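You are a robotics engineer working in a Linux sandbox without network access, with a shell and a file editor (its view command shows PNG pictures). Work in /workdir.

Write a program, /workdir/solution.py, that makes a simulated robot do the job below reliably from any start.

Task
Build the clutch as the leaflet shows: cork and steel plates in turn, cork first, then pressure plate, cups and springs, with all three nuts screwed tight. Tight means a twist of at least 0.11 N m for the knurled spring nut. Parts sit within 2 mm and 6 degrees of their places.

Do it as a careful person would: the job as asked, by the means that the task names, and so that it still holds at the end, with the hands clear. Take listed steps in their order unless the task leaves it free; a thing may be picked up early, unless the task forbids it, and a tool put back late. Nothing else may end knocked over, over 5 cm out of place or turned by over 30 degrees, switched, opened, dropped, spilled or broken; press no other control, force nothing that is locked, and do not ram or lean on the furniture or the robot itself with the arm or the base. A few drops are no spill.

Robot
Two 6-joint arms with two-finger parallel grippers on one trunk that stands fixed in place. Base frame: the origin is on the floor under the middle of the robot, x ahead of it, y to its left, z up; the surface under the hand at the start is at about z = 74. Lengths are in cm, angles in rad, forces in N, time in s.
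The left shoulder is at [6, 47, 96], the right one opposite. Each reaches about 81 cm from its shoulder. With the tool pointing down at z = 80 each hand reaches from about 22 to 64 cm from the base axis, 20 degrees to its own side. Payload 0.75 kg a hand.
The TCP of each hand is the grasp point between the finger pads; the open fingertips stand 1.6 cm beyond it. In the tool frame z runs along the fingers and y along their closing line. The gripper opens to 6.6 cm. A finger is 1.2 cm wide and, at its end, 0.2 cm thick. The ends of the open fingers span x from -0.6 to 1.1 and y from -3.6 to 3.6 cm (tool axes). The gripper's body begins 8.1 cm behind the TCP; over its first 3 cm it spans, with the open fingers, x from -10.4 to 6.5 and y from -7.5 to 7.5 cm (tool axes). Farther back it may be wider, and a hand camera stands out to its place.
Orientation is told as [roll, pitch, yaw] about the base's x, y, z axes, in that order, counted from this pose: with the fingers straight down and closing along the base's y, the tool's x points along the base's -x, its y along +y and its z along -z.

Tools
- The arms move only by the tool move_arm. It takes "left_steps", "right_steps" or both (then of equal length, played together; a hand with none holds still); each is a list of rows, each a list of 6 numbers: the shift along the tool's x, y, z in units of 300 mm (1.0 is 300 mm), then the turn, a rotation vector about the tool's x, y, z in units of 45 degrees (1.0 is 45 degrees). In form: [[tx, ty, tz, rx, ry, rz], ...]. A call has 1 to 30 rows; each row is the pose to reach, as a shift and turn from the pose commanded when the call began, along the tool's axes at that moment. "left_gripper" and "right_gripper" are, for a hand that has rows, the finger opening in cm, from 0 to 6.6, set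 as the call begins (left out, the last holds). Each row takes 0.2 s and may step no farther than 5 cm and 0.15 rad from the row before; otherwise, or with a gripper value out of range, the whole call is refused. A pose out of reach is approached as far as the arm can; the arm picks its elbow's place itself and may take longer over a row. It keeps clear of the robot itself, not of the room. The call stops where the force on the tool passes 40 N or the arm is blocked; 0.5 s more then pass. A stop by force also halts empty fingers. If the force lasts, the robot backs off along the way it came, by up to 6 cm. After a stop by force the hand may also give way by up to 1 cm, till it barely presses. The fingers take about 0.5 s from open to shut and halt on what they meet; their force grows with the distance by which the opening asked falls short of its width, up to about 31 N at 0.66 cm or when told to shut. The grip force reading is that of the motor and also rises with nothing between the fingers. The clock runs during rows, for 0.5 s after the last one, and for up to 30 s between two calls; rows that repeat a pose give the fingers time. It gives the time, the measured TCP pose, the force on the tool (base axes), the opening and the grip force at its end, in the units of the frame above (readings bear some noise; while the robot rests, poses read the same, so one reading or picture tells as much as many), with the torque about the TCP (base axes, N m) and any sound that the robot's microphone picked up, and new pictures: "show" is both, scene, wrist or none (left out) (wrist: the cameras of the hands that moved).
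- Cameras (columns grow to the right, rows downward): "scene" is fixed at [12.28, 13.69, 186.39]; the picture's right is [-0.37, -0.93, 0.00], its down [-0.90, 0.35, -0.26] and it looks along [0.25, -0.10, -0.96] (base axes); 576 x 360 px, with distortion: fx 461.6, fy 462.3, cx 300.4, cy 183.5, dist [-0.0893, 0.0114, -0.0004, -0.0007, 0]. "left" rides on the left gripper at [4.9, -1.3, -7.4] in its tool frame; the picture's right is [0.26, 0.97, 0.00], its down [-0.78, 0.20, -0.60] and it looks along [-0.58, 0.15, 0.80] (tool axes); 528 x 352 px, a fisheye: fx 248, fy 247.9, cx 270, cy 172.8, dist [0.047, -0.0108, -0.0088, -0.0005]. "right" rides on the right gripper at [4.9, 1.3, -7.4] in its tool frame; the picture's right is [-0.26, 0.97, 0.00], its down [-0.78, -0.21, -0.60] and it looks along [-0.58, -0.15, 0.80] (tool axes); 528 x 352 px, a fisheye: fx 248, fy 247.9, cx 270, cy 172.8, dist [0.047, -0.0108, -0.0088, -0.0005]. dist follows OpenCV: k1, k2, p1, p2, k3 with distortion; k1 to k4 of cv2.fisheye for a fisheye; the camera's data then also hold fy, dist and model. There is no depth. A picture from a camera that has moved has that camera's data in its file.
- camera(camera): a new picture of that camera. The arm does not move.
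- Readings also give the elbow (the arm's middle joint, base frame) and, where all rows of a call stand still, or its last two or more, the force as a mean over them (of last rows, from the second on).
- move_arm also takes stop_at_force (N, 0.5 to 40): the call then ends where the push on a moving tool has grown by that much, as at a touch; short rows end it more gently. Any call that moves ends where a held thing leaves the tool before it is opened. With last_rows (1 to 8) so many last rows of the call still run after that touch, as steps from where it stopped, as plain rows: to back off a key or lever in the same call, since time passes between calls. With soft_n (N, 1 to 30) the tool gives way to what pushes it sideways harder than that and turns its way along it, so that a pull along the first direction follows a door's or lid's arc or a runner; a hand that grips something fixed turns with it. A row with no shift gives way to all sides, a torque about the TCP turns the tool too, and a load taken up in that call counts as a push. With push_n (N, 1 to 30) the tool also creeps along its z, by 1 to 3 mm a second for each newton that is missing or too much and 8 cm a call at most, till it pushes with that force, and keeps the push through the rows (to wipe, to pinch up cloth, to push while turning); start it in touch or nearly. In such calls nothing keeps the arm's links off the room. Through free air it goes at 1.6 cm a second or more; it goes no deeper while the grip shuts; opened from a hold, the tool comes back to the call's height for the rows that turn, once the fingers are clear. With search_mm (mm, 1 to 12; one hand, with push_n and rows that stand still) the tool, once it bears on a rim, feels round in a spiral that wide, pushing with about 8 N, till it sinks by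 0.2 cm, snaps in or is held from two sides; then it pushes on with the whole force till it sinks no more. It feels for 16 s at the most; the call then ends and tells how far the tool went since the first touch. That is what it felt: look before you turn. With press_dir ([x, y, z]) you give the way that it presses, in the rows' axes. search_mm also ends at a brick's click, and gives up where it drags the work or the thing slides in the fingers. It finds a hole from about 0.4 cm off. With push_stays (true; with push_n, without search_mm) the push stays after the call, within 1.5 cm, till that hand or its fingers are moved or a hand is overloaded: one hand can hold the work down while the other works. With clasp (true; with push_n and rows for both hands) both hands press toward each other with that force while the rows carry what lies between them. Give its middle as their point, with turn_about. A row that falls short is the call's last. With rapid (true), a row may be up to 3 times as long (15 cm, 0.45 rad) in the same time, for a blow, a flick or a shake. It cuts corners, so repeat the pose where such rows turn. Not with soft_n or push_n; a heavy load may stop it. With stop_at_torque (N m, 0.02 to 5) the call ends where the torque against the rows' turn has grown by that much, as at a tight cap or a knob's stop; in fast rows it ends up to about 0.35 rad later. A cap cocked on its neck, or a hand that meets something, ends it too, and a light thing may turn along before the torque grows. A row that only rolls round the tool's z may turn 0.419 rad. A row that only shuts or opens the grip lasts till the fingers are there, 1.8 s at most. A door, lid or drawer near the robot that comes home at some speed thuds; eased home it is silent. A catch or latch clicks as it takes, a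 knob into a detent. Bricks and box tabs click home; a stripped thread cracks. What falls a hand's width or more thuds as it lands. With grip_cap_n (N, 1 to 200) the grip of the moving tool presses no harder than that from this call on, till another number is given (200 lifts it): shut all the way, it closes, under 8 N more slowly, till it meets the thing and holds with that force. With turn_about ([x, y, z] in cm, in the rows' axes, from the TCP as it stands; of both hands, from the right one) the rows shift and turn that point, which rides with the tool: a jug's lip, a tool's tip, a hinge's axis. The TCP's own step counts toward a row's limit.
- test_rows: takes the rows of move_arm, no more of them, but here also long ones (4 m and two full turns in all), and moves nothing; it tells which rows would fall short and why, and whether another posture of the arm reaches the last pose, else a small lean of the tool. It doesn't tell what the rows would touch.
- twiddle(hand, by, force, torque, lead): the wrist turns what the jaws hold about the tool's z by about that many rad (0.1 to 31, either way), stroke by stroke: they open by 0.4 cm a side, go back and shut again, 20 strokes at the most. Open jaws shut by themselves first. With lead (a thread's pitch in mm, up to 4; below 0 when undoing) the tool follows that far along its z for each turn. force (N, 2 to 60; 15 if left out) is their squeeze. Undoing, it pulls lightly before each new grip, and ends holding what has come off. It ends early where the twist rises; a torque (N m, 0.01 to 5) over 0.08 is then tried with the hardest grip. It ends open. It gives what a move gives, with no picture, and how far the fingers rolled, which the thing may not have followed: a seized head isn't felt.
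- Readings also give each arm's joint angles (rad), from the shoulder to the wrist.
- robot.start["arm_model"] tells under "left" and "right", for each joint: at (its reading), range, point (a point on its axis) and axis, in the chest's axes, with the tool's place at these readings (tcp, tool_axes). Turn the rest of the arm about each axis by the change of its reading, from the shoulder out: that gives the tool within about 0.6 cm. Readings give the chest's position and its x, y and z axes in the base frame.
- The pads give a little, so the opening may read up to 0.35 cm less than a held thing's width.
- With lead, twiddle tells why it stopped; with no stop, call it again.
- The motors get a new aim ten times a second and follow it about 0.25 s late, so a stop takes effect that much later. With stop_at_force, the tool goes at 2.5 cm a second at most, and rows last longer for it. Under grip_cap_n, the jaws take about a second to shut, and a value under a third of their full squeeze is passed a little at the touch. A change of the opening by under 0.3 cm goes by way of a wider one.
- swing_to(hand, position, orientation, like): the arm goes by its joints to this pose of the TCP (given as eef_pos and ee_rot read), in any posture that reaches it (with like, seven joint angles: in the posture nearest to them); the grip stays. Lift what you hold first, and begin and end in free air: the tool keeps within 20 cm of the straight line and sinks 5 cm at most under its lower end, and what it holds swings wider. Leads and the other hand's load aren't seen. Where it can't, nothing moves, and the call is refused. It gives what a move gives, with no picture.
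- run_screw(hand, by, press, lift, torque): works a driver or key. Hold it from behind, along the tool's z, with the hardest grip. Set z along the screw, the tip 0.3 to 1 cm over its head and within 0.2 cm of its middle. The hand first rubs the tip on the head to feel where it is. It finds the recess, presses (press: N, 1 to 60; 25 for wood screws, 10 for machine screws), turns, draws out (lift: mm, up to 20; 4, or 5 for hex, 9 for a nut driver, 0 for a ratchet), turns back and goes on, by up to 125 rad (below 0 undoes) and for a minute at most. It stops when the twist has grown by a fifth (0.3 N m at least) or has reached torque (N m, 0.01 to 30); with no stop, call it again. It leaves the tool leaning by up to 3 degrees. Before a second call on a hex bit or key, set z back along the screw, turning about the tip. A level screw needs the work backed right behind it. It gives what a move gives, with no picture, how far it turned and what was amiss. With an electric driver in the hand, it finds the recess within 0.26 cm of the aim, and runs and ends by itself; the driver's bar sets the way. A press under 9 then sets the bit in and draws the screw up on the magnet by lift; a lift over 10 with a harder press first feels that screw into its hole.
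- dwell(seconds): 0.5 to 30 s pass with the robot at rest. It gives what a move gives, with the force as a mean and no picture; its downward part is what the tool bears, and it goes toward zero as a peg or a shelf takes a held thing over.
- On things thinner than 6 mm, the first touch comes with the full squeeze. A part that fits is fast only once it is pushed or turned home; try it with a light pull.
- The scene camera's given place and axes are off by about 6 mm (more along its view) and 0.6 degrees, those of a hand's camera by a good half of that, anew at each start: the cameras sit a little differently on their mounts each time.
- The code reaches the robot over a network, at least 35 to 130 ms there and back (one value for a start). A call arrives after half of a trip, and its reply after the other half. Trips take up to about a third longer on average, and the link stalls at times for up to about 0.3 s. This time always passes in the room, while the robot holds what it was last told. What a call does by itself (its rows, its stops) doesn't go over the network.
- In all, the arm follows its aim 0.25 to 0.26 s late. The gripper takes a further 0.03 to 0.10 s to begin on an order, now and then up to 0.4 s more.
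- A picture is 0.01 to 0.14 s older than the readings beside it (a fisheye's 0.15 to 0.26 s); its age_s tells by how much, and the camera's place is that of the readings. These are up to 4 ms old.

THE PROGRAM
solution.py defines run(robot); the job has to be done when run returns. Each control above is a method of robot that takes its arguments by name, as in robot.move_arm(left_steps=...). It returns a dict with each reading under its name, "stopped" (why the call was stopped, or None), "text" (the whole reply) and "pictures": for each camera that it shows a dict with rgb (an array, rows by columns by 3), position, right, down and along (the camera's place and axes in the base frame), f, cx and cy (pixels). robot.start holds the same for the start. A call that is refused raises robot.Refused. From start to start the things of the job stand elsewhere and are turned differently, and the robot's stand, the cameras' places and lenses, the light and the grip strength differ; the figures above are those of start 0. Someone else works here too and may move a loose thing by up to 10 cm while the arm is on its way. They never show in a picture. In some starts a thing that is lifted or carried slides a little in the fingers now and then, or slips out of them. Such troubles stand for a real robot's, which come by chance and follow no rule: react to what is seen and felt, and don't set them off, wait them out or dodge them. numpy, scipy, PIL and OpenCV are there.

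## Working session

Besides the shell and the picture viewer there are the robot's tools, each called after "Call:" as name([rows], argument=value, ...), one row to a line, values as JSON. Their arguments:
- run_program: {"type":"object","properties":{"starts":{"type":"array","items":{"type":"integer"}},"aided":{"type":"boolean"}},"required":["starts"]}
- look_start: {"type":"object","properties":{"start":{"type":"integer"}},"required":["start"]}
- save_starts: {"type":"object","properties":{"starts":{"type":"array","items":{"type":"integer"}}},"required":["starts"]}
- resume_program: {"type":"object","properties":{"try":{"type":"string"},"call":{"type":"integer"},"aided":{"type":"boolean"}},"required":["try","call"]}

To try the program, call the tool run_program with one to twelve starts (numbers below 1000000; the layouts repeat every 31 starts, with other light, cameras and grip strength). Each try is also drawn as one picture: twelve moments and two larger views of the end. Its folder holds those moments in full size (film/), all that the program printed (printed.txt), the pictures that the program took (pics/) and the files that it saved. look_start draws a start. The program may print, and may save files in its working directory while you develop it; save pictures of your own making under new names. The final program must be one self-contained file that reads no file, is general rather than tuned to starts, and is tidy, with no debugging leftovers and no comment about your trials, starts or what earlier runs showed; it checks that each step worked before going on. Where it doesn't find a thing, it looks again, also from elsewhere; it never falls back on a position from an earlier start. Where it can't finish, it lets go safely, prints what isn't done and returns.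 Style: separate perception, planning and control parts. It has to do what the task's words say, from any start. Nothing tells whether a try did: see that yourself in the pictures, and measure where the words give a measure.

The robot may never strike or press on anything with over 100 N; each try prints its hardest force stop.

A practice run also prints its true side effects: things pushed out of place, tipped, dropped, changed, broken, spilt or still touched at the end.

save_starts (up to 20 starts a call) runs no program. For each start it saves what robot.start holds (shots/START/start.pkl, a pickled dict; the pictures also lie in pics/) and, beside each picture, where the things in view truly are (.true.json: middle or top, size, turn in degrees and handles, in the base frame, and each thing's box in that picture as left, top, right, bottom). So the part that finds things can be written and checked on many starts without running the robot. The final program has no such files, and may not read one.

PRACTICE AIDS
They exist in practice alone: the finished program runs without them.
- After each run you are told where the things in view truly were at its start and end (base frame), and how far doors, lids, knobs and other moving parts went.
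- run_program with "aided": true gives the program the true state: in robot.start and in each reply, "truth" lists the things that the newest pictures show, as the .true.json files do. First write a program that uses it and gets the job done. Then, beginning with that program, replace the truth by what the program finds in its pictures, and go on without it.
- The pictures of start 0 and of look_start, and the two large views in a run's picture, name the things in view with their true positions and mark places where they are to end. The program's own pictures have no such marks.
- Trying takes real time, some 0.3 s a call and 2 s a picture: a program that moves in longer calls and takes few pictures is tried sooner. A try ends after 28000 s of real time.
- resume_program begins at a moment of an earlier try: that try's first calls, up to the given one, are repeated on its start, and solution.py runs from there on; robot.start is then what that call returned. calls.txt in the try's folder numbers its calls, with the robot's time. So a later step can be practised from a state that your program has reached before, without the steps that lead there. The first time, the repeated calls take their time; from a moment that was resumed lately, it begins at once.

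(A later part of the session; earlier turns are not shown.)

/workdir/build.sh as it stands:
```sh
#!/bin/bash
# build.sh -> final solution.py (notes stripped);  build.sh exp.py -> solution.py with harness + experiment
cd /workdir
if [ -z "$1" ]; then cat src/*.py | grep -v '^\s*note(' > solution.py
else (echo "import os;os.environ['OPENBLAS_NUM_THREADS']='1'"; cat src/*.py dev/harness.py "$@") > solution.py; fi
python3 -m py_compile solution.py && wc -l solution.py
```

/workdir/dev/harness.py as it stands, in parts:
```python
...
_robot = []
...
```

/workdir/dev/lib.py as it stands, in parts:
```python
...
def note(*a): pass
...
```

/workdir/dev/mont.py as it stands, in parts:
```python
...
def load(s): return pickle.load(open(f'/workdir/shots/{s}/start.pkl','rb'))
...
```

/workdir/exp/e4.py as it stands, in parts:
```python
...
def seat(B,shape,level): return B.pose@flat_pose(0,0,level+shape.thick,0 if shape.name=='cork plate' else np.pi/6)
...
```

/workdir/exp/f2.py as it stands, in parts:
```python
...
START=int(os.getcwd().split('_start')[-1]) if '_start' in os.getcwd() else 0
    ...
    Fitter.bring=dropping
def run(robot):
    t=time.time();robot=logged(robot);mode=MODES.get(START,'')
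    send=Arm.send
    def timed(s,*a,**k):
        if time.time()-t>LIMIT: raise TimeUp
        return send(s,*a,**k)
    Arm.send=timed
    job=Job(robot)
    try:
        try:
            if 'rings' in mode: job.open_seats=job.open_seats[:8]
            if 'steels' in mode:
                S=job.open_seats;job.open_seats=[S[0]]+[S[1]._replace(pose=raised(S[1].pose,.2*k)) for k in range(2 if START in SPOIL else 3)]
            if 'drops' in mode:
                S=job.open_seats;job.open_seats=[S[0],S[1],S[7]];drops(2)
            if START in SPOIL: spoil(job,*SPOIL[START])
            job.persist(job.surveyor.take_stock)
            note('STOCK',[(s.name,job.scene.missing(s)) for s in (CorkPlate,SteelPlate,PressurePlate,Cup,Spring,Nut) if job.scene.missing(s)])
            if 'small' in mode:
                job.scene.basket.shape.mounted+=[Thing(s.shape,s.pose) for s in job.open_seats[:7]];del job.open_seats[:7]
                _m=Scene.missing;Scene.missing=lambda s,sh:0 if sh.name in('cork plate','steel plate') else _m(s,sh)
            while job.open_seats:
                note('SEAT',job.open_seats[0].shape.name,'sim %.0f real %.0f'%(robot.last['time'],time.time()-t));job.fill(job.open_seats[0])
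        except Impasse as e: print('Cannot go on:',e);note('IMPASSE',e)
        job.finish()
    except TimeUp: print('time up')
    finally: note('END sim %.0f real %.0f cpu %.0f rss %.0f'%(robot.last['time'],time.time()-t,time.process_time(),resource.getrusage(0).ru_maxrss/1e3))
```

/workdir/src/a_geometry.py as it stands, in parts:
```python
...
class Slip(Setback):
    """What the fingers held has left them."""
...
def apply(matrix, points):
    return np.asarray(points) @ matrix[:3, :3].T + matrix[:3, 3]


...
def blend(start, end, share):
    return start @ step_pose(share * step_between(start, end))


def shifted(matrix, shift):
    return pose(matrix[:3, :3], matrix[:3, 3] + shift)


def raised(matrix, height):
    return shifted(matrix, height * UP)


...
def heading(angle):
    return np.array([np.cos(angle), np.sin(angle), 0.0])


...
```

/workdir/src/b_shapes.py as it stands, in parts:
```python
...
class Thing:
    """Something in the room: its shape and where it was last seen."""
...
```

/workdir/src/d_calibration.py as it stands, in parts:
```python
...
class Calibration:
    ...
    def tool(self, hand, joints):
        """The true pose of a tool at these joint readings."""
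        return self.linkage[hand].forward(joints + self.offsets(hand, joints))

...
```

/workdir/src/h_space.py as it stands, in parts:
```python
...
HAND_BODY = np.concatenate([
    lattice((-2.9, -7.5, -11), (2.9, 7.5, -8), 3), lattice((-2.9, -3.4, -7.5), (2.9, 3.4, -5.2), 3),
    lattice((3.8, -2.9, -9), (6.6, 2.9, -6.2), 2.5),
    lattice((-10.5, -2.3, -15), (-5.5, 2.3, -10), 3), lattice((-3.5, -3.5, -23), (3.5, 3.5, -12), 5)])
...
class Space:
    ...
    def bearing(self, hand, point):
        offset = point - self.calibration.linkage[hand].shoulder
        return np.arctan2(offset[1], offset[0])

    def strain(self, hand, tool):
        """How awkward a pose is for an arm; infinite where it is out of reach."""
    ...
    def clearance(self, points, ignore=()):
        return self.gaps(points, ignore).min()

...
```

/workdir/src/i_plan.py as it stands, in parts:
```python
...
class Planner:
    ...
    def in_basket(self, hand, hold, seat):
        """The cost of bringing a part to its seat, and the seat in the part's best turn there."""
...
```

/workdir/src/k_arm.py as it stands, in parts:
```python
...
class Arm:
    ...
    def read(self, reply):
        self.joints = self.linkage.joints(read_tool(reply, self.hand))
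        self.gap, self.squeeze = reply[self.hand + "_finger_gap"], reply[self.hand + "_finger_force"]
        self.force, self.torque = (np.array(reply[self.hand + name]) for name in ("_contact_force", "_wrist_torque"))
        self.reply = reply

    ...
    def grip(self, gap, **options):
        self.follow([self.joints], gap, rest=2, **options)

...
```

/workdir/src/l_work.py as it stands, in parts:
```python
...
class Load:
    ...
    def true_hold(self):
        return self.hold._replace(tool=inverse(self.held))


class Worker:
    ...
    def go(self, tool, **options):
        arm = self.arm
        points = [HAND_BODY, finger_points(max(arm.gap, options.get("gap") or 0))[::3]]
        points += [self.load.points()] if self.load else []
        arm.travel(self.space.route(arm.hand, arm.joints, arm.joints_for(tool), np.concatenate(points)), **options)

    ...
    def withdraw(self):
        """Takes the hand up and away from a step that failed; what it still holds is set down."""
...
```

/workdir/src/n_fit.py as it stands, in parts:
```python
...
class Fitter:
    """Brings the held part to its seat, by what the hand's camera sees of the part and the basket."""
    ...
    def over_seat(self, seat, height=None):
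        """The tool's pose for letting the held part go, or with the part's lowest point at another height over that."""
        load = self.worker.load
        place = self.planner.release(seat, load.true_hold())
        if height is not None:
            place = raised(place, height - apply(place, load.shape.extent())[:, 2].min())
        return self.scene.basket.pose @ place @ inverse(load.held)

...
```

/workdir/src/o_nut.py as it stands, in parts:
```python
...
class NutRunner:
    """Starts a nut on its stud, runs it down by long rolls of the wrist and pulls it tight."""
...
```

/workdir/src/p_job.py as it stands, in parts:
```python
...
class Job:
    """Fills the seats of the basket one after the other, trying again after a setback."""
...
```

View /workdir/v/a.png

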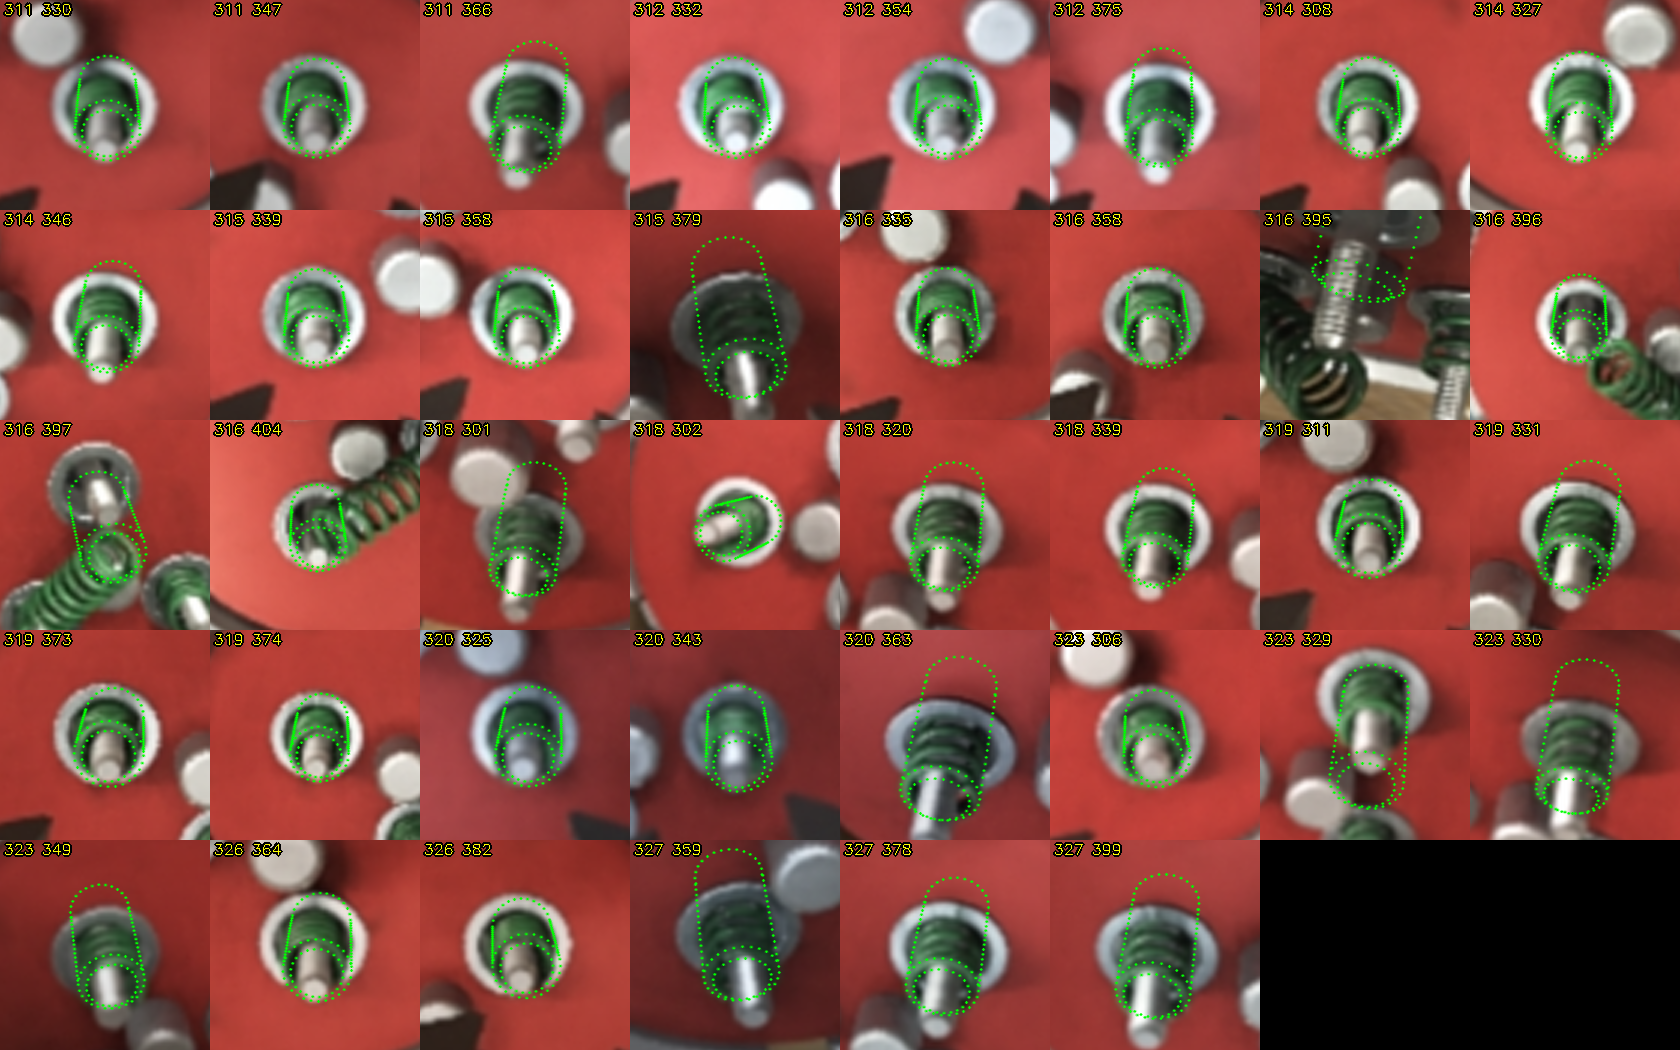

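```bash
cd /workdir; python3 - <<'E'
s=open('exp/f2.py').read()
s=s.replace("def run(robot):",'''def small_drops():
    bring=Fitter.bring;done=set();rng=np.random.default_rng(START)
    def dropping(s,seat):
        key=(seat.shape.name,seat.stud);w=s.worker
        turned=s.planner.in_basket(w.arm.hand,w.load.true_hold(),seat)[1]
        if key in done or turned is None or isinstance(seat.shape,Plate): return bring(s,seat)
        done.add(key);kind=rng.integers(3);tool=s.over_seat(turned,12.0)
        if kind==1:
            mid=blend(raised(w.arm.tool(),max(tool[2,3]-2-w.arm.tool()[2,3],0)),tool,rng.uniform(.1,.8))
            if np.isfinite(w.space.strain(w.arm.hand,mid)) and w.space.clearance(apply(mid,HAND_BODY))>1: w.go(mid)
        if kind==2: w.go(shifted(tool,rng.uniform(0,4)*heading(w.space.bearing(w.arm.hand,tool[:3,3])+np.pi+rng.uniform(-1.7,1.7))))
        at=(w.arm.tool()@w.load.held)[:3,3];note('DROPPING',seat.shape.name,kind,at);w.arm.grip(3.5);w.arm.grip(0,show='wrist')
        note('DROPPED',[(t['centre'],t['tilt']) for t in _robot[0].truth if t['name'].endswith(seat.shape.name) and np.hypot(*(t['centre']-at)[:2])<16])
        raise Slip('a part slipped out of the fingers')
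    Fitter.bring=dropping;NutRunner.tighten=lambda s,seat:True
    fill=Job.fill
    def lenient(s,seat):
        try: fill(s,seat);note('FILLED',seat.shape.name)
        except Impasse as e:
            note('IMPASSE',e);s.scene.basket.shape.mounted.append(Thing(seat.shape,seat.pose));s.scene.seat_unchecked=False;s.open_seats.pop(0);s.worker.withdraw()
            for p in list(filter(s.scene.is_on_basket,s.scene.parts)): s.scene.parts.remove(p)
    Job.fill=lenient
def run(robot):''')
s=s.replace("            if START in SPOIL:","            if 'sdrop' in mode: small_drops()\n            if START in SPOIL:")
s=s.replace("if 'drops' in mode:","if mode=='drops':")
open('exp/f2.py','w').write(s)
E
cat > exp/modes.py <<'E'
LIMIT=2700; MODES={k:'small sdrop' for k in range(340,372)}; SPOIL={}
E
./build.sh exp/f2.py; cat dev/s1.py | head -30
```

```text
3370 solution.py
import re,sys,glob
for d in sorted(glob.glob('/workdir/runs/%s*/notes.txt'%sys.argv[1])):
    out=[];cur=None
    for l in open(d):
        m=re.match(r'\[(\d+)\] (.*)',l)
        if not m: continue
        n,t=m.groups()
        if t.startswith('SEAT'): out.append('\n   %s:'%t.split()[1][:3] if 0 else ' | '+(t.split()[1][:2] if 'cup' not in t else 'cu'))
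        elif t.startswith('MOVE'):
            x=re.search(r'([\d.inf]+) (left|right|None) (-?\d+|None) (True|False)',t);out.append(' %s%s%s'%(x[2][0],x[3],'' if x[4]=='True' else '>'))
        elif t.startswith('LAID'):
            x=re.search(r"hang (-?[\d.]+)",t);h=float(x[1]) if x else 9;me=1
            if h>.35 or me<.25: out.append(" h%.1f"%h)
        elif t.startswith('eased'): out.append(' E')
        elif t.startswith('felt in'): out.append(' f')
        elif t.startswith('SETBACK'): out.append(' !%s'%n)
    print(d.split('/')[-2],''.join(out))
```

Call:
run_program(starts=[341,345,348,354,357,361,364,370], aided=true)

```text
start 341: the program ran to its end; ended at 2381 s after 902 calls; force stops 0; side effects: none; picture: runs/032_start341/film.png
truly, at the start (base frame, cm): clutch basket middle [50.5, 8.6, 78.3], turned -88.0 degrees; cork plate middle [37.5, 33.9, 76.5], turned -83.0 degrees; steel plate middle [36.6, -14.3, 76.4], turned -108.0 degrees; cork plate middle [51.1, 33.4, 76.5], turned -71.0 degrees; steel plate middle [35.7, -28.1, 76.4], turned -91.0 degrees; cork plate middle [38.1, 47.7, 76.5], turned -98.0 degrees; steel plate middle [49.3, -29.0, 76.4], turned -114.0 degrees; cork plate middle [51.6, 47.2, 76.5], turned -77.0 degrees; pressure plate middle [46.4, -23.3, 77.0], turned 92.0 degrees; spring cup middle [27.1, 26.3, 75.0], turned 178.0 degrees; clutch spring middle [32.2, 20.6, 75.5], turned 82.0 degrees; spring cup middle [32.1, 2.7, 75.0], turned 176.0 degrees; clutch spring middle [57.9, 20.2, 75.5], turned 98.0 degrees; spring cup middle [29.3, 14.8, 75.0], turned -107.0 degrees; clutch spring middle [34.7, 6.2, 75.5], turned -152.0 degrees; knurled spring nut middle [45.9, -0.8, 74.7], turned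 176.0 degrees
truly, at the end (base frame, cm): clutch basket middle [50.3, 8.9, 78.3], turned -87.0 degrees; cork plate middle [36.8, 34.2, 76.5], turned -77.0 degrees; steel plate middle [36.6, -14.3, 76.4], turned -108.0 degrees; cork plate middle [51.0, 32.4, 76.5], turned -70.0 degrees; steel plate middle [35.7, -28.1, 76.4], turned -91.0 degrees; cork plate middle [38.0, 47.7, 76.5], turned -98.0 degrees; steel plate middle [49.3, -29.0, 76.4], turned -114.0 degrees; cork plate middle [51.6, 47.2, 76.5], turned -77.0 degrees; pressure plate middle [50.4, 8.9, 80.8], turned 34.0 degrees; spring cup middle [39.0, 14.3, 75.0], turned 16.0 degrees; clutch spring middle [49.5, 7.0, 79.6], turned -97.0 degrees; spring cup middle [52.5, 9.0, 79.6], turned 12.0 degrees; clutch spring middle [49.2, 10.6, 80.2], turned 46.0 degrees; spring cup middle [49.2, 10.7, 79.6], turned -101.0 degrees; clutch spring middle [52.4, 9.0, 80.2], turned -154.0 degrees; knurled spring nut middle [29.3, 22.5, 74.7], turned -122.0 degrees
Setback: a part slipped out of the fingers
Setback: a part slipped out of the fingers
Setback: the spring cup cannot be taken from where it seems to lie
Setback: the fingers missed the spring cup
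Setback: the spring cup is not where it was
Setback: the fingers missed the spring cup
Setback: no spring cup is in its place
Setback: the fingers missed the spring cup
Setback: the fingers missed the spring cup
Setback: no spring cup is in its place
Setback: the spring cup is not where it was
Setback: the spring cup cannot be taken from where it seems to lie
Setback: the fingers missed the spring cup
Setback: a part slipped out of the fingers
Setback: a part slipped out of the fingers
Setback: a part slipped out of the fingers
Setback: the fingers missed the spring
Setback: the nut is not where it was
Setback: the nut did not get to its seat
Setback: the nut did not get to its seat
Setback: the nut did not get to its seat
Setback: a part slipped out of the fingers
Setback: no nut is in its place
time up

start 345: the program ran to its end; ended at 1417 s after 539 calls; force stops 0; side effects: none; picture: runs/032_start345/film.png
truly, at the start (base frame, cm): clutch basket middle [47.0, 24.1, 78.3], turned 108.0 degrees; cork plate middle [40.5, 51.0, 76.5], turned -74.0 degrees; steel plate middle [38.3, -2.6, 76.4], turned -103.0 degrees; cork plate middle [54.0, 52.7, 76.5], turned -62.0 degrees; steel plate middle [38.4, -16.4, 76.4], turned -86.0 degrees; cork plate middle [38.8, 64.7, 76.5], turned -89.0 degrees; steel plate middle [52.0, -16.2, 76.7], turned -109.0 degrees; cork plate middle [52.3, 66.4, 76.5], turned -68.0 degrees; pressure plate middle [49.7, -10.5, 76.8], turned 157.0 degrees; spring cup middle [31.6, 28.0, 75.0], turned 72.0 degrees; clutch spring middle [49.6, 41.0, 76.9], turned 32.0 degrees; spring cup middle [61.7, 18.6, 75.0], turned 60.0 degrees; clutch spring middle [64.1, 29.0, 75.5], turned -151.0 degrees; spring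 cup middle [67.0, 53.0, 75.0], turned -99.0 degrees; clutch spring middle [58.0, 16.0, 75.5], turned -119.0 degrees; knurled spring nut middle [31.3, 22.8, 74.8], turned 160.0 degrees
truly, at the end (base frame, cm): clutch basket middle [46.9, 24.1, 78.3], turned 108.0 degrees; cork plate middle [40.5, 51.0, 76.5], turned -74.0 degrees; steel plate middle [38.3, -2.6, 76.4], turned -103.0 degrees; cork plate middle [54.0, 52.7, 76.5], turned -62.0 degrees; steel plate middle [38.4, -16.4, 76.4], turned -86.0 degrees; cork plate middle [38.8, 64.7, 76.5], turned -89.0 degrees; steel plate middle [52.0, -16.2, 76.4], turned -109.0 degrees; cork plate middle [52.3, 66.4, 76.5], turned -68.0 degrees; pressure plate middle [46.9, 24.2, 80.8], turned 106.0 degrees; spring cup middle [44.9, 23.6, 79.6], turned 115.0 degrees; clutch spring middle [47.4, 26.1, 79.6], turned 178.0 degrees; spring cup middle [48.4, 22.7, 79.6], turned 36.0 degrees; spring cup middle [67.0, 53.0, 75.0], turned -99.0 degrees; clutch spring middle [44.9, 23.5, 80.2], turned -121.0 degrees; knurled spring nut middle [44.9, 23.5, 83.1], turned 106.0 degrees; knurled spring nut middle [47.4, 26.2, 83.1], turned 13.0 degrees
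Setback: a part slipped out of the fingers
Setback: a part slipped out of the fingers
Setback: a part slipped out of the fingers
Setback: the fingers missed the spring
Setback: no spring is in its place
Setback: a part slipped out of the fingers
Setback: a part slipped out of the fingers
Setback: the spring is not where it was
Setback: a part slipped out of the fingers
Setback: a part slipped out of the fingers
Setback: a part slipped out of the fingers
The clutch is built, and all three nuts are tight.

start 348: the program ran to its end; ended at 2260 s after 544 calls; force stops 0; side effects: none; picture: runs/032_start348/film.png
truly, at the start (base frame, cm): clutch basket middle [52.8, 13.7, 78.3], turned 27.0 degrees; cork plate middle [51.7, 37.7, 76.5], turned -81.0 degrees; steel plate middle [51.7, -9.7, 76.4], turned -104.0 degrees; cork plate middle [65.3, 37.7, 76.5], turned -69.0 degrees; steel plate middle [51.7, -23.5, 76.4], turned -87.0 degrees; cork plate middle [51.7, 51.5, 76.5], turned -96.0 degrees; steel plate middle [65.3, -23.5, 76.4], turned -110.0 degrees; cork plate middle [65.3, 51.5, 76.5], turned -75.0 degrees; pressure plate middle [59.4, -14.1, 77.0], turned 107.0 degrees; spring cup middle [42.6, 40.9, 75.0], turned 69.0 degrees; clutch spring middle [70.7, 23.6, 75.5], turned -68.0 degrees; spring cup middle [66.0, 9.4, 75.0], turned 15.0 degrees; clutch spring middle [58.5, 25.9, 76.9], turned 177.0 degrees; spring cup middle [67.3, 23.8, 75.0], turned -161.0 degrees; clutch spring middle [69.2, -8.7, 76.9], turned -91.0 degrees; knurled spring nut middle [43.4, -1.1, 74.7], turned 92.0 degrees
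truly, at the end (base frame, cm): clutch basket middle [51.3, 15.1, 78.3], turned 34.0 degrees; cork plate middle [51.7, 37.7, 76.5], turned -81.0 degrees; steel plate middle [51.7, -9.7, 76.4], turned -104.0 degrees; cork plate middle [65.6, 37.7, 76.5], turned -71.0 degrees; steel plate middle [51.7, -23.5, 76.4], turned -87.0 degrees; cork plate middle [51.7, 51.5, 76.5], turned -96.0 degrees; steel plate middle [65.3, -23.5, 76.4], turned -110.0 degrees; cork plate middle [65.3, 51.5, 76.5], turned -75.0 degrees; pressure plate middle [59.4, -14.1, 77.0], turned 107.0 degrees; spring cup middle [50.1, 16.8, 79.1], turned 13.0 degrees; clutch spring middle [70.7, 23.6, 75.5], turned -68.0 degrees; spring cup middle [66.0, 9.4, 75.0], turned 15.0 degrees; clutch spring middle [58.5, 25.9, 76.9], turned 177.0 degrees; spring cup middle [50.3, 13.2, 79.1], turned -97.0 degrees; clutch spring middle [69.2, -8.7, 76.9], turned -91.0 degrees; knurled spring nut middle [43.4, -1.1, 74.7], turned 92.0 degrees
Setback: a part slipped out of the fingers
Setback: a part slipped out of the fingers
Setback: a part slipped out of the fingers
Setback: a part slipped out of the fingers
Setback: a part slipped out of the fingers
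Setback: a part slipped out of the fingers
Setback: a part slipped out of the fingers
Setback: a part slipped out of the fingers
Setback: a part slipped out of the fingers
Setback: a part slipped out of the fingers
Setback: a part slipped out of the fingers
Setback: a part slipped out of the fingers
Setback: a part slipped out of the fingers
Setback: the spring cup cannot be taken from where it seems to lie
Setback: the spring cup cannot be taken from where it seems to lie
Setback: the spring cup is not where it was
Setback: the spring cup cannot be taken from where it seems to lie
Setback: the spring cup is not where it was
Setback: the spring cup cannot be taken from where it seems to lie
Setback: the spring cup is not where it was
Setback: the fingers missed the spring cup
time up

start 354: the program ran to its end; ended at 1673 s after 612 calls; force stops 0; side effects: none; picture: runs/032_start354/film.png
truly, at the start (base frame, cm): clutch basket middle [42.3, 9.2, 78.3], turned -89.0 degrees; cork plate middle [36.1, 35.8, 76.5], turned -75.0 degrees; steel plate middle [36.6, -14.6, 76.4], turned -105.0 degrees; cork plate middle [49.6, 37.1, 76.5], turned -63.0 degrees; steel plate middle [36.7, -28.5, 76.4], turned -85.0 degrees; cork plate middle [34.7, 49.5, 76.5], turned -90.0 degrees; steel plate middle [50.3, -28.5, 76.4], turned -110.0 degrees; cork plate middle [48.3, 50.8, 76.5], turned -69.0 degrees; pressure plate middle [41.1, -18.0, 77.2], turned 69.0 degrees; spring cup middle [27.3, 2.9, 75.0], turned -21.0 degrees; clutch spring middle [53.1, 4.2, 75.5], turned -119.0 degrees; spring cup middle [56.9, 11.5, 75.0], turned -180.0 degrees; clutch spring middle [28.8, 19.7, 75.5], turned -31.0 degrees; spring cup middle [52.4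, 11.3, 75.0], turned -72.0 degrees; clutch spring middle [57.9, -14.3, 75.5], turned 154.0 degrees; knurled spring nut middle [56.3, -10.8, 76.2], turned -172.0 degrees
truly, at the end (base frame, cm): clutch basket middle [42.3, 9.3, 78.3], turned -89.0 degrees; cork plate middle [36.1, 35.8, 76.5], turned -75.0 degrees; steel plate middle [36.6, -14.6, 76.4], turned -105.0 degrees; cork plate middle [49.6, 37.1, 76.5], turned -63.0 degrees; steel plate middle [36.7, -28.5, 76.4], turned -85.0 degrees; cork plate middle [34.7, 49.5, 76.5], turned -90.0 degrees; steel plate middle [50.3, -28.5, 76.4], turned -110.0 degrees; cork plate middle [48.3, 50.8, 76.5], turned -69.0 degrees; pressure plate middle [42.4, 9.3, 80.8], turned 31.0 degrees; clutch spring middle [44.5, 9.4, 80.2], turned -86.0 degrees; clutch spring middle [41.4, 7.4, 80.2], turned -69.0 degrees; clutch spring middle [41.2, 11.1, 80.2], turned -136.0 degrees; knurled spring nut middle [44.8, 5.5, 81.4], turned -132.0 degrees; knurled spring nut middle [41.2, 11.1, 83.1], turned 76.0 degrees; knurled spring nut middle [44.4, 9.4, 83.1], turned -90.0 degrees; clutch parts board middle [42.5, 40.2, 75.1], turned -84.0 degrees
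Setback: a part slipped out of the fingers
Setback: a part slipped out of the fingers
Setback: a part slipped out of the fingers
Setback: a part slipped out of the fingers
Setback: no spring is in its place
Setback: a part slipped out of the fingers
Setback: a part slipped out of the fingers
Setback: the spring is not where it was
Setback: a part slipped out of the fingers
Setback: a part slipped out of the fingers
Setback: a part slipped out of the fingers
Setback: no nut is in its place
Setback: the nut is not where it was
Setback: no nut is in its place
The clutch is built, and all three nuts are tight.

start 357: the program ran to its end; ended at 1973 s after 767 calls; force stops 0; side effects: cl nut0 is still touched; picture: runs/032_start357/film.png
truly, at the start (base frame, cm): clutch basket middle [51.5, 14.0, 78.3], turned -90.0 degrees; cork plate middle [41.7, 37.7, 76.5], turned -81.0 degrees; steel plate middle [39.7, -13.0, 76.4], turned -97.0 degrees; cork plate middle [55.3, 37.7, 76.5], turned -69.0 degrees; steel plate middle [41.5, -26.7, 76.4], turned -80.0 degrees; cork plate middle [41.7, 51.5, 76.5], turned -96.0 degrees; steel plate middle [55.0, -25.0, 76.4], turned -103.0 degrees; cork plate middle [55.3, 51.5, 76.5], turned -75.0 degrees; pressure plate middle [55.1, -14.5, 77.0], turned 44.0 degrees; spring cup middle [32.3, 53.9, 75.0], turned -56.0 degrees; clutch spring middle [63.7, 6.5, 75.5], turned -176.0 degrees; spring cup middle [56.3, 25.5, 76.4], turned -159.0 degrees; clutch spring middle [37.9, 7.4, 75.5], turned 126.0 degrees; spring cup middle [40.1, 22.5, 75.0], turned -156.0 degrees; clutch spring middle [41.2, 18.9, 75.5], turned 148.0 degrees; knurled spring nut middle [37.2, 13.5, 74.8], turned -166.0 degrees
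truly, at the end (base frame, cm): clutch basket middle [49.5, 14.0, 78.3], turned -98.0 degrees; steel plate middle [39.7, -13.0, 76.4], turned -97.0 degrees; cork plate middle [55.3, 37.7, 76.5], turned -69.0 degrees; steel plate middle [41.5, -26.7, 76.4], turned -80.0 degrees; cork plate middle [41.7, 51.5, 76.5], turned -96.0 degrees; steel plate middle [55.0, -25.0, 76.4], turned -103.0 degrees; cork plate middle [55.3, 51.5, 76.5], turned -75.0 degrees; pressure plate middle [49.6, 14.0, 80.8], turned 21.0 degrees; clutch spring middle [48.3, 12.3, 79.6], turned -1.0 degrees; spring cup middle [51.6, 13.7, 79.6], turned -122.0 degrees; clutch spring middle [48.8, 15.9, 80.2], turned 136.0 degrees; spring cup middle [48.8, 15.9, 79.6], turned -133.0 degrees; clutch spring middle [51.7, 13.7, 80.2], turned -145.0 degrees; knurled spring nut middle [51.6, 13.6, 82.5], turned 158.0 degrees; knurled spring nut middle [47.7, 1.7, 74.8], turned -126.0 degrees; knurled spring nut middle [41.3, 14.1, 74.8], turned 165.0 degrees
Setback: a part slipped out of the fingers
Setback: a part slipped out of the fingers
Setback: a part slipped out of the fingers
Setback: the spring cup cannot be taken from where it seems to lie
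Setback: a part slipped out of the fingers
Setback: no spring is in its place
Setback: the spring is not where it was
Setback: no spring is in its place
Setback: a part slipped out of the fingers
Setback: a part slipped out of the fingers
Setback: the spring is not where it was
Setback: the nut is not where it was
Setback: a part slipped out of the fingers
Setback: the nut's thread did not catch
Setback: the nut's thread did not catch
Setback: the nut's thread did not catch
Setback: the nut's thread did not catch
Setback: the nut's thread did not catch
time up

start 361: the program ran to its end; ended at 1318 s after 545 calls; force stops 0; side effects: cl spring1 on the floor; picture: runs/032_start361/film.png
truly, at the start (base frame, cm): clutch basket middle [38.0, 4.2, 78.3], turned 172.0 degrees; cork plate middle [43.2, 26.7, 76.5], turned -80.0 degrees; steel plate middle [41.7, -19.7, 76.4], turned -104.0 degrees; cork plate middle [56.8, 26.9, 76.5], turned -68.0 degrees; steel plate middle [41.7, -33.5, 76.4], turned -85.0 degrees; cork plate middle [43.0, 40.5, 76.5], turned -95.0 degrees; steel plate middle [55.3, -33.5, 76.4], turned -110.0 degrees; cork plate middle [56.6, 40.7, 76.5], turned -74.0 degrees; pressure plate middle [49.0, -28.6, 77.2], turned -78.0 degrees; spring cup middle [31.1, 16.2, 75.0], turned -94.0 degrees; clutch spring middle [48.7, -0.4, 75.5], turned -16.0 degrees; spring cup middle [59.1, 7.3, 75.0], turned 169.0 degrees; clutch spring middle [30.4, 21.0, 75.5], turned -113.0 degrees; spring cup middle [59.2, -2.8, 75.0], turned -83.0 degrees; clutch spring middle [63.6, -22.3, 75.5], turned 36.0 degrees; knurled spring nut middle [30.4, -22.1, 74.8], turned 112.0 degrees
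truly, at the end (base frame, cm): clutch basket middle [37.6, 3.8, 78.3], turned 175.0 degrees; cork plate middle [43.2, 26.7, 76.5], turned -80.0 degrees; steel plate middle [41.7, -19.7, 76.4], turned -104.0 degrees; cork plate middle [56.8, 26.9, 76.5], turned -68.0 degrees; steel plate middle [41.7, -33.5, 76.4], turned -85.0 degrees; cork plate middle [43.0, 40.5, 76.5], turned -95.0 degrees; steel plate middle [55.3, -33.5, 76.4], turned -110.0 degrees; cork plate middle [56.6, 40.7, 76.5], turned -74.0 degrees; pressure plate middle [37.6, 3.7, 80.8], turned -64.0 degrees; spring cup middle [37.4, 1.7, 79.6], turned 149.0 degrees; clutch spring middle [39.5, 4.7, 80.2], turned 107.0 degrees; spring cup middle [39.5, 4.7, 79.6], turned -153.0 degrees; spring cup middle [35.8, 5.0, 79.6], turned 18.0 degrees; clutch spring middle [37.4, 1.7, 80.2], turned 60.0 degrees; knurled spring nut middle [37.4, 1.7, 83.1], turned 30.0 degrees; knurled spring nut middle [39.5, 4.7, 83.1], turned -30.0 degrees
Setback: a part slipped out of the fingers
Setback: a part slipped out of the fingers
Setback: a part slipped out of the fingers
Setback: a part slipped out of the fingers
Setback: no spring is in its place
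Setback: a part slipped out of the fingers
Setback: the spring is not where it was
Setback: a part slipped out of the fingers
Setback: a part slipped out of the fingers
Setback: a part slipped out of the fingers
Setback: the nut is not where it was
The clutch is built, and all three nuts are tight.

start 364: the program ran to its end; ended at 1084 s after 466 calls; force stops 0; side effects: none; picture: runs/032_start364/film.png
truly, at the start (base frame, cm): clutch basket middle [52.6, 15.2, 78.3], turned -86.0 degrees; cork plate middle [43.3, 39.9, 76.5], turned -84.0 degrees; steel plate middle [43.4, -10.5, 76.4], turned -101.0 degrees; cork plate middle [56.8, 39.3, 76.5], turned -72.0 degrees; steel plate middle [44.1, -24.3, 76.4], turned -82.0 degrees; cork plate middle [43.9, 53.7, 76.5], turned -99.0 degrees; steel plate middle [57.7, -23.6, 76.4], turned -107.0 degrees; cork plate middle [57.5, 53.1, 76.5], turned -78.0 degrees; pressure plate middle [44.5, -25.5, 77.3], turned -109.0 degrees; spring cup middle [38.3, 23.1, 75.0], turned -143.0 degrees; clutch spring middle [32.6, 34.4, 75.5], turned 92.0 degrees; spring cup middle [31.8, -1.0, 75.0], turned -52.0 degrees; clutch spring middle [63.4, 19.6, 75.5], turned 1.0 degrees; spring cup middle [33.0, 18.2, 75.0], turned 105.0 degrees; clutch spring middle [41.9, 23.0, 75.5], turned -104.0 degrees; knurled spring nut middle [37.0, 13.8, 74.8], turned -115.0 degrees
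truly, at the end (base frame, cm): clutch basket middle [52.3, 15.4, 78.3], turned -87.0 degrees; cork plate middle [43.2, 39.9, 76.5], turned -84.0 degrees; steel plate middle [43.4, -10.5, 76.4], turned -101.0 degrees; cork plate middle [56.8, 39.3, 76.5], turned -72.0 degrees; steel plate middle [44.1, -24.3, 76.4], turned -82.0 degrees; cork plate middle [43.9, 53.7, 76.5], turned -99.0 degrees; steel plate middle [57.7, -23.6, 76.4], turned -107.0 degrees; cork plate middle [57.5, 53.1, 76.5], turned -78.0 degrees; pressure plate middle [52.3, 15.4, 80.8], turned -87.0 degrees; spring cup middle [54.3, 15.5, 79.6], turned -125.0 degrees; clutch spring middle [54.3, 15.5, 80.2], turned 80.0 degrees; spring cup middle [51.1, 17.2, 79.6], turned -9.0 degrees; clutch spring middle [51.2, 13.6, 80.2], turned -157.0 degrees; spring cup middle [51.3, 13.6, 79.6], turned 169.0 degrees; clutch spring middle [51.2, 17.2, 80.2], turned 46.0 degrees; knurled spring nut middle [51.1, 17.2, 83.1], turned -131.0 degrees
Setback: a part slipped out of the fingers
Setback: a part slipped out of the fingers
Setback: a part slipped out of the fingers
Setback: a part slipped out of the fingers
Setback: a part slipped out of the fingers
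Setback: a part slipped out of the fingers
Setback: a part slipped out of the fingers
Setback: a part slipped out of the fingers
Setback: a part slipped out of the fingers
Setback: a part slipped out of the fingers
The clutch is built, and all three nuts are tight.

start 370: the program ran to its end; ended at 1648 s after 602 calls; force stops 0; side effects: none; picture: runs/032_start370/film.png
truly, at the start (base frame, cm): clutch basket middle [54.9, 3.9, 78.3], turned -79.0 degrees; cork plate middle [41.7, 27.7, 76.5], turned -81.0 degrees; steel plate middle [41.6, -22.3, 76.4], turned -100.0 degrees; cork plate middle [55.3, 27.7, 76.5], turned -69.0 degrees; steel plate middle [42.5, -36.0, 76.4], turned -83.0 degrees; cork plate middle [41.7, 41.5, 76.5], turned -96.0 degrees; steel plate middle [56.1, -35.0, 76.4], turned -106.0 degrees; cork plate middle [55.3, 41.5, 76.5], turned -75.0 degrees; pressure plate middle [41.7, -21.5, 77.3], turned -121.0 degrees; spring cup middle [31.1, 6.7, 75.0], turned -27.0 degrees; clutch spring middle [38.5, -2.5, 75.5], turned -142.0 degrees; spring cup middle [31.1, -8.7, 75.0], turned -103.0 degrees; clutch spring middle [33.8, 34.4, 75.5], turned 169.0 degrees; spring cup middle [65.1, 40.9, 75.0], turned 151.0 degrees; clutch spring middle [41.6, 7.2, 75.5], turned -89.0 degrees; knurled spring nut middle [33.3, -5.0, 74.8], turned -100.0 degrees
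truly, at the end (base frame, cm): clutch basket middle [54.9, 3.9, 78.3], turned -80.0 degrees; cork plate middle [41.7, 27.7, 76.5], turned -81.0 degrees; steel plate middle [41.6, -22.3, 76.4], turned -100.0 degrees; cork plate middle [55.3, 27.7, 76.5], turned -69.0 degrees; steel plate middle [42.5, -36.0, 76.4], turned -83.0 degrees; cork plate middle [41.7, 41.5, 76.5], turned -96.0 degrees; steel plate middle [56.1, -35.0, 76.4], turned -106.0 degrees; cork plate middle [55.3, 41.5, 76.5], turned -75.0 degrees; pressure plate middle [54.9, 3.9, 80.8], turned 158.0 degrees; spring cup middle [53.6, 5.5, 79.6], turned 91.0 degrees; clutch spring middle [53.6, 5.6, 80.2], turned -120.0 degrees; spring cup middle [54.2, 2.0, 79.6], turned 47.0 degrees; clutch spring middle [57.0, 4.2, 80.2], turned -17.0 degrees; spring cup middle [57.0, 4.3, 79.6], turned 124.0 degrees; clutch spring middle [54.2, 1.9, 80.2], turned -78.0 degrees; knurled spring nut middle [53.6, 5.5, 83.1], turned -75.0 degrees
Setback: a part slipped out of the fingers
Setback: a part slipped out of the fingers
Setback: the spring cup is not where it was
Setback: the fingers missed the spring cup
Setback: the fingers missed the spring cup
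Setback: the fingers missed the spring cup
Setback: the spring cup is not where it was
Setback: a part slipped out of the fingers
Setback: a part slipped out of the fingers
Setback: a part slipped out of the fingers
Setback: a part slipped out of the fingers
Setback: no spring is in its place
Setback: a part slipped out of the fingers
Setback: a part slipped out of the fingers
Setback: a part slipped out of the fingers
Setback: a part slipped out of the fingers
Setback: a part slipped out of the fingers
The clutch is built, and all three nuts are tight.
```

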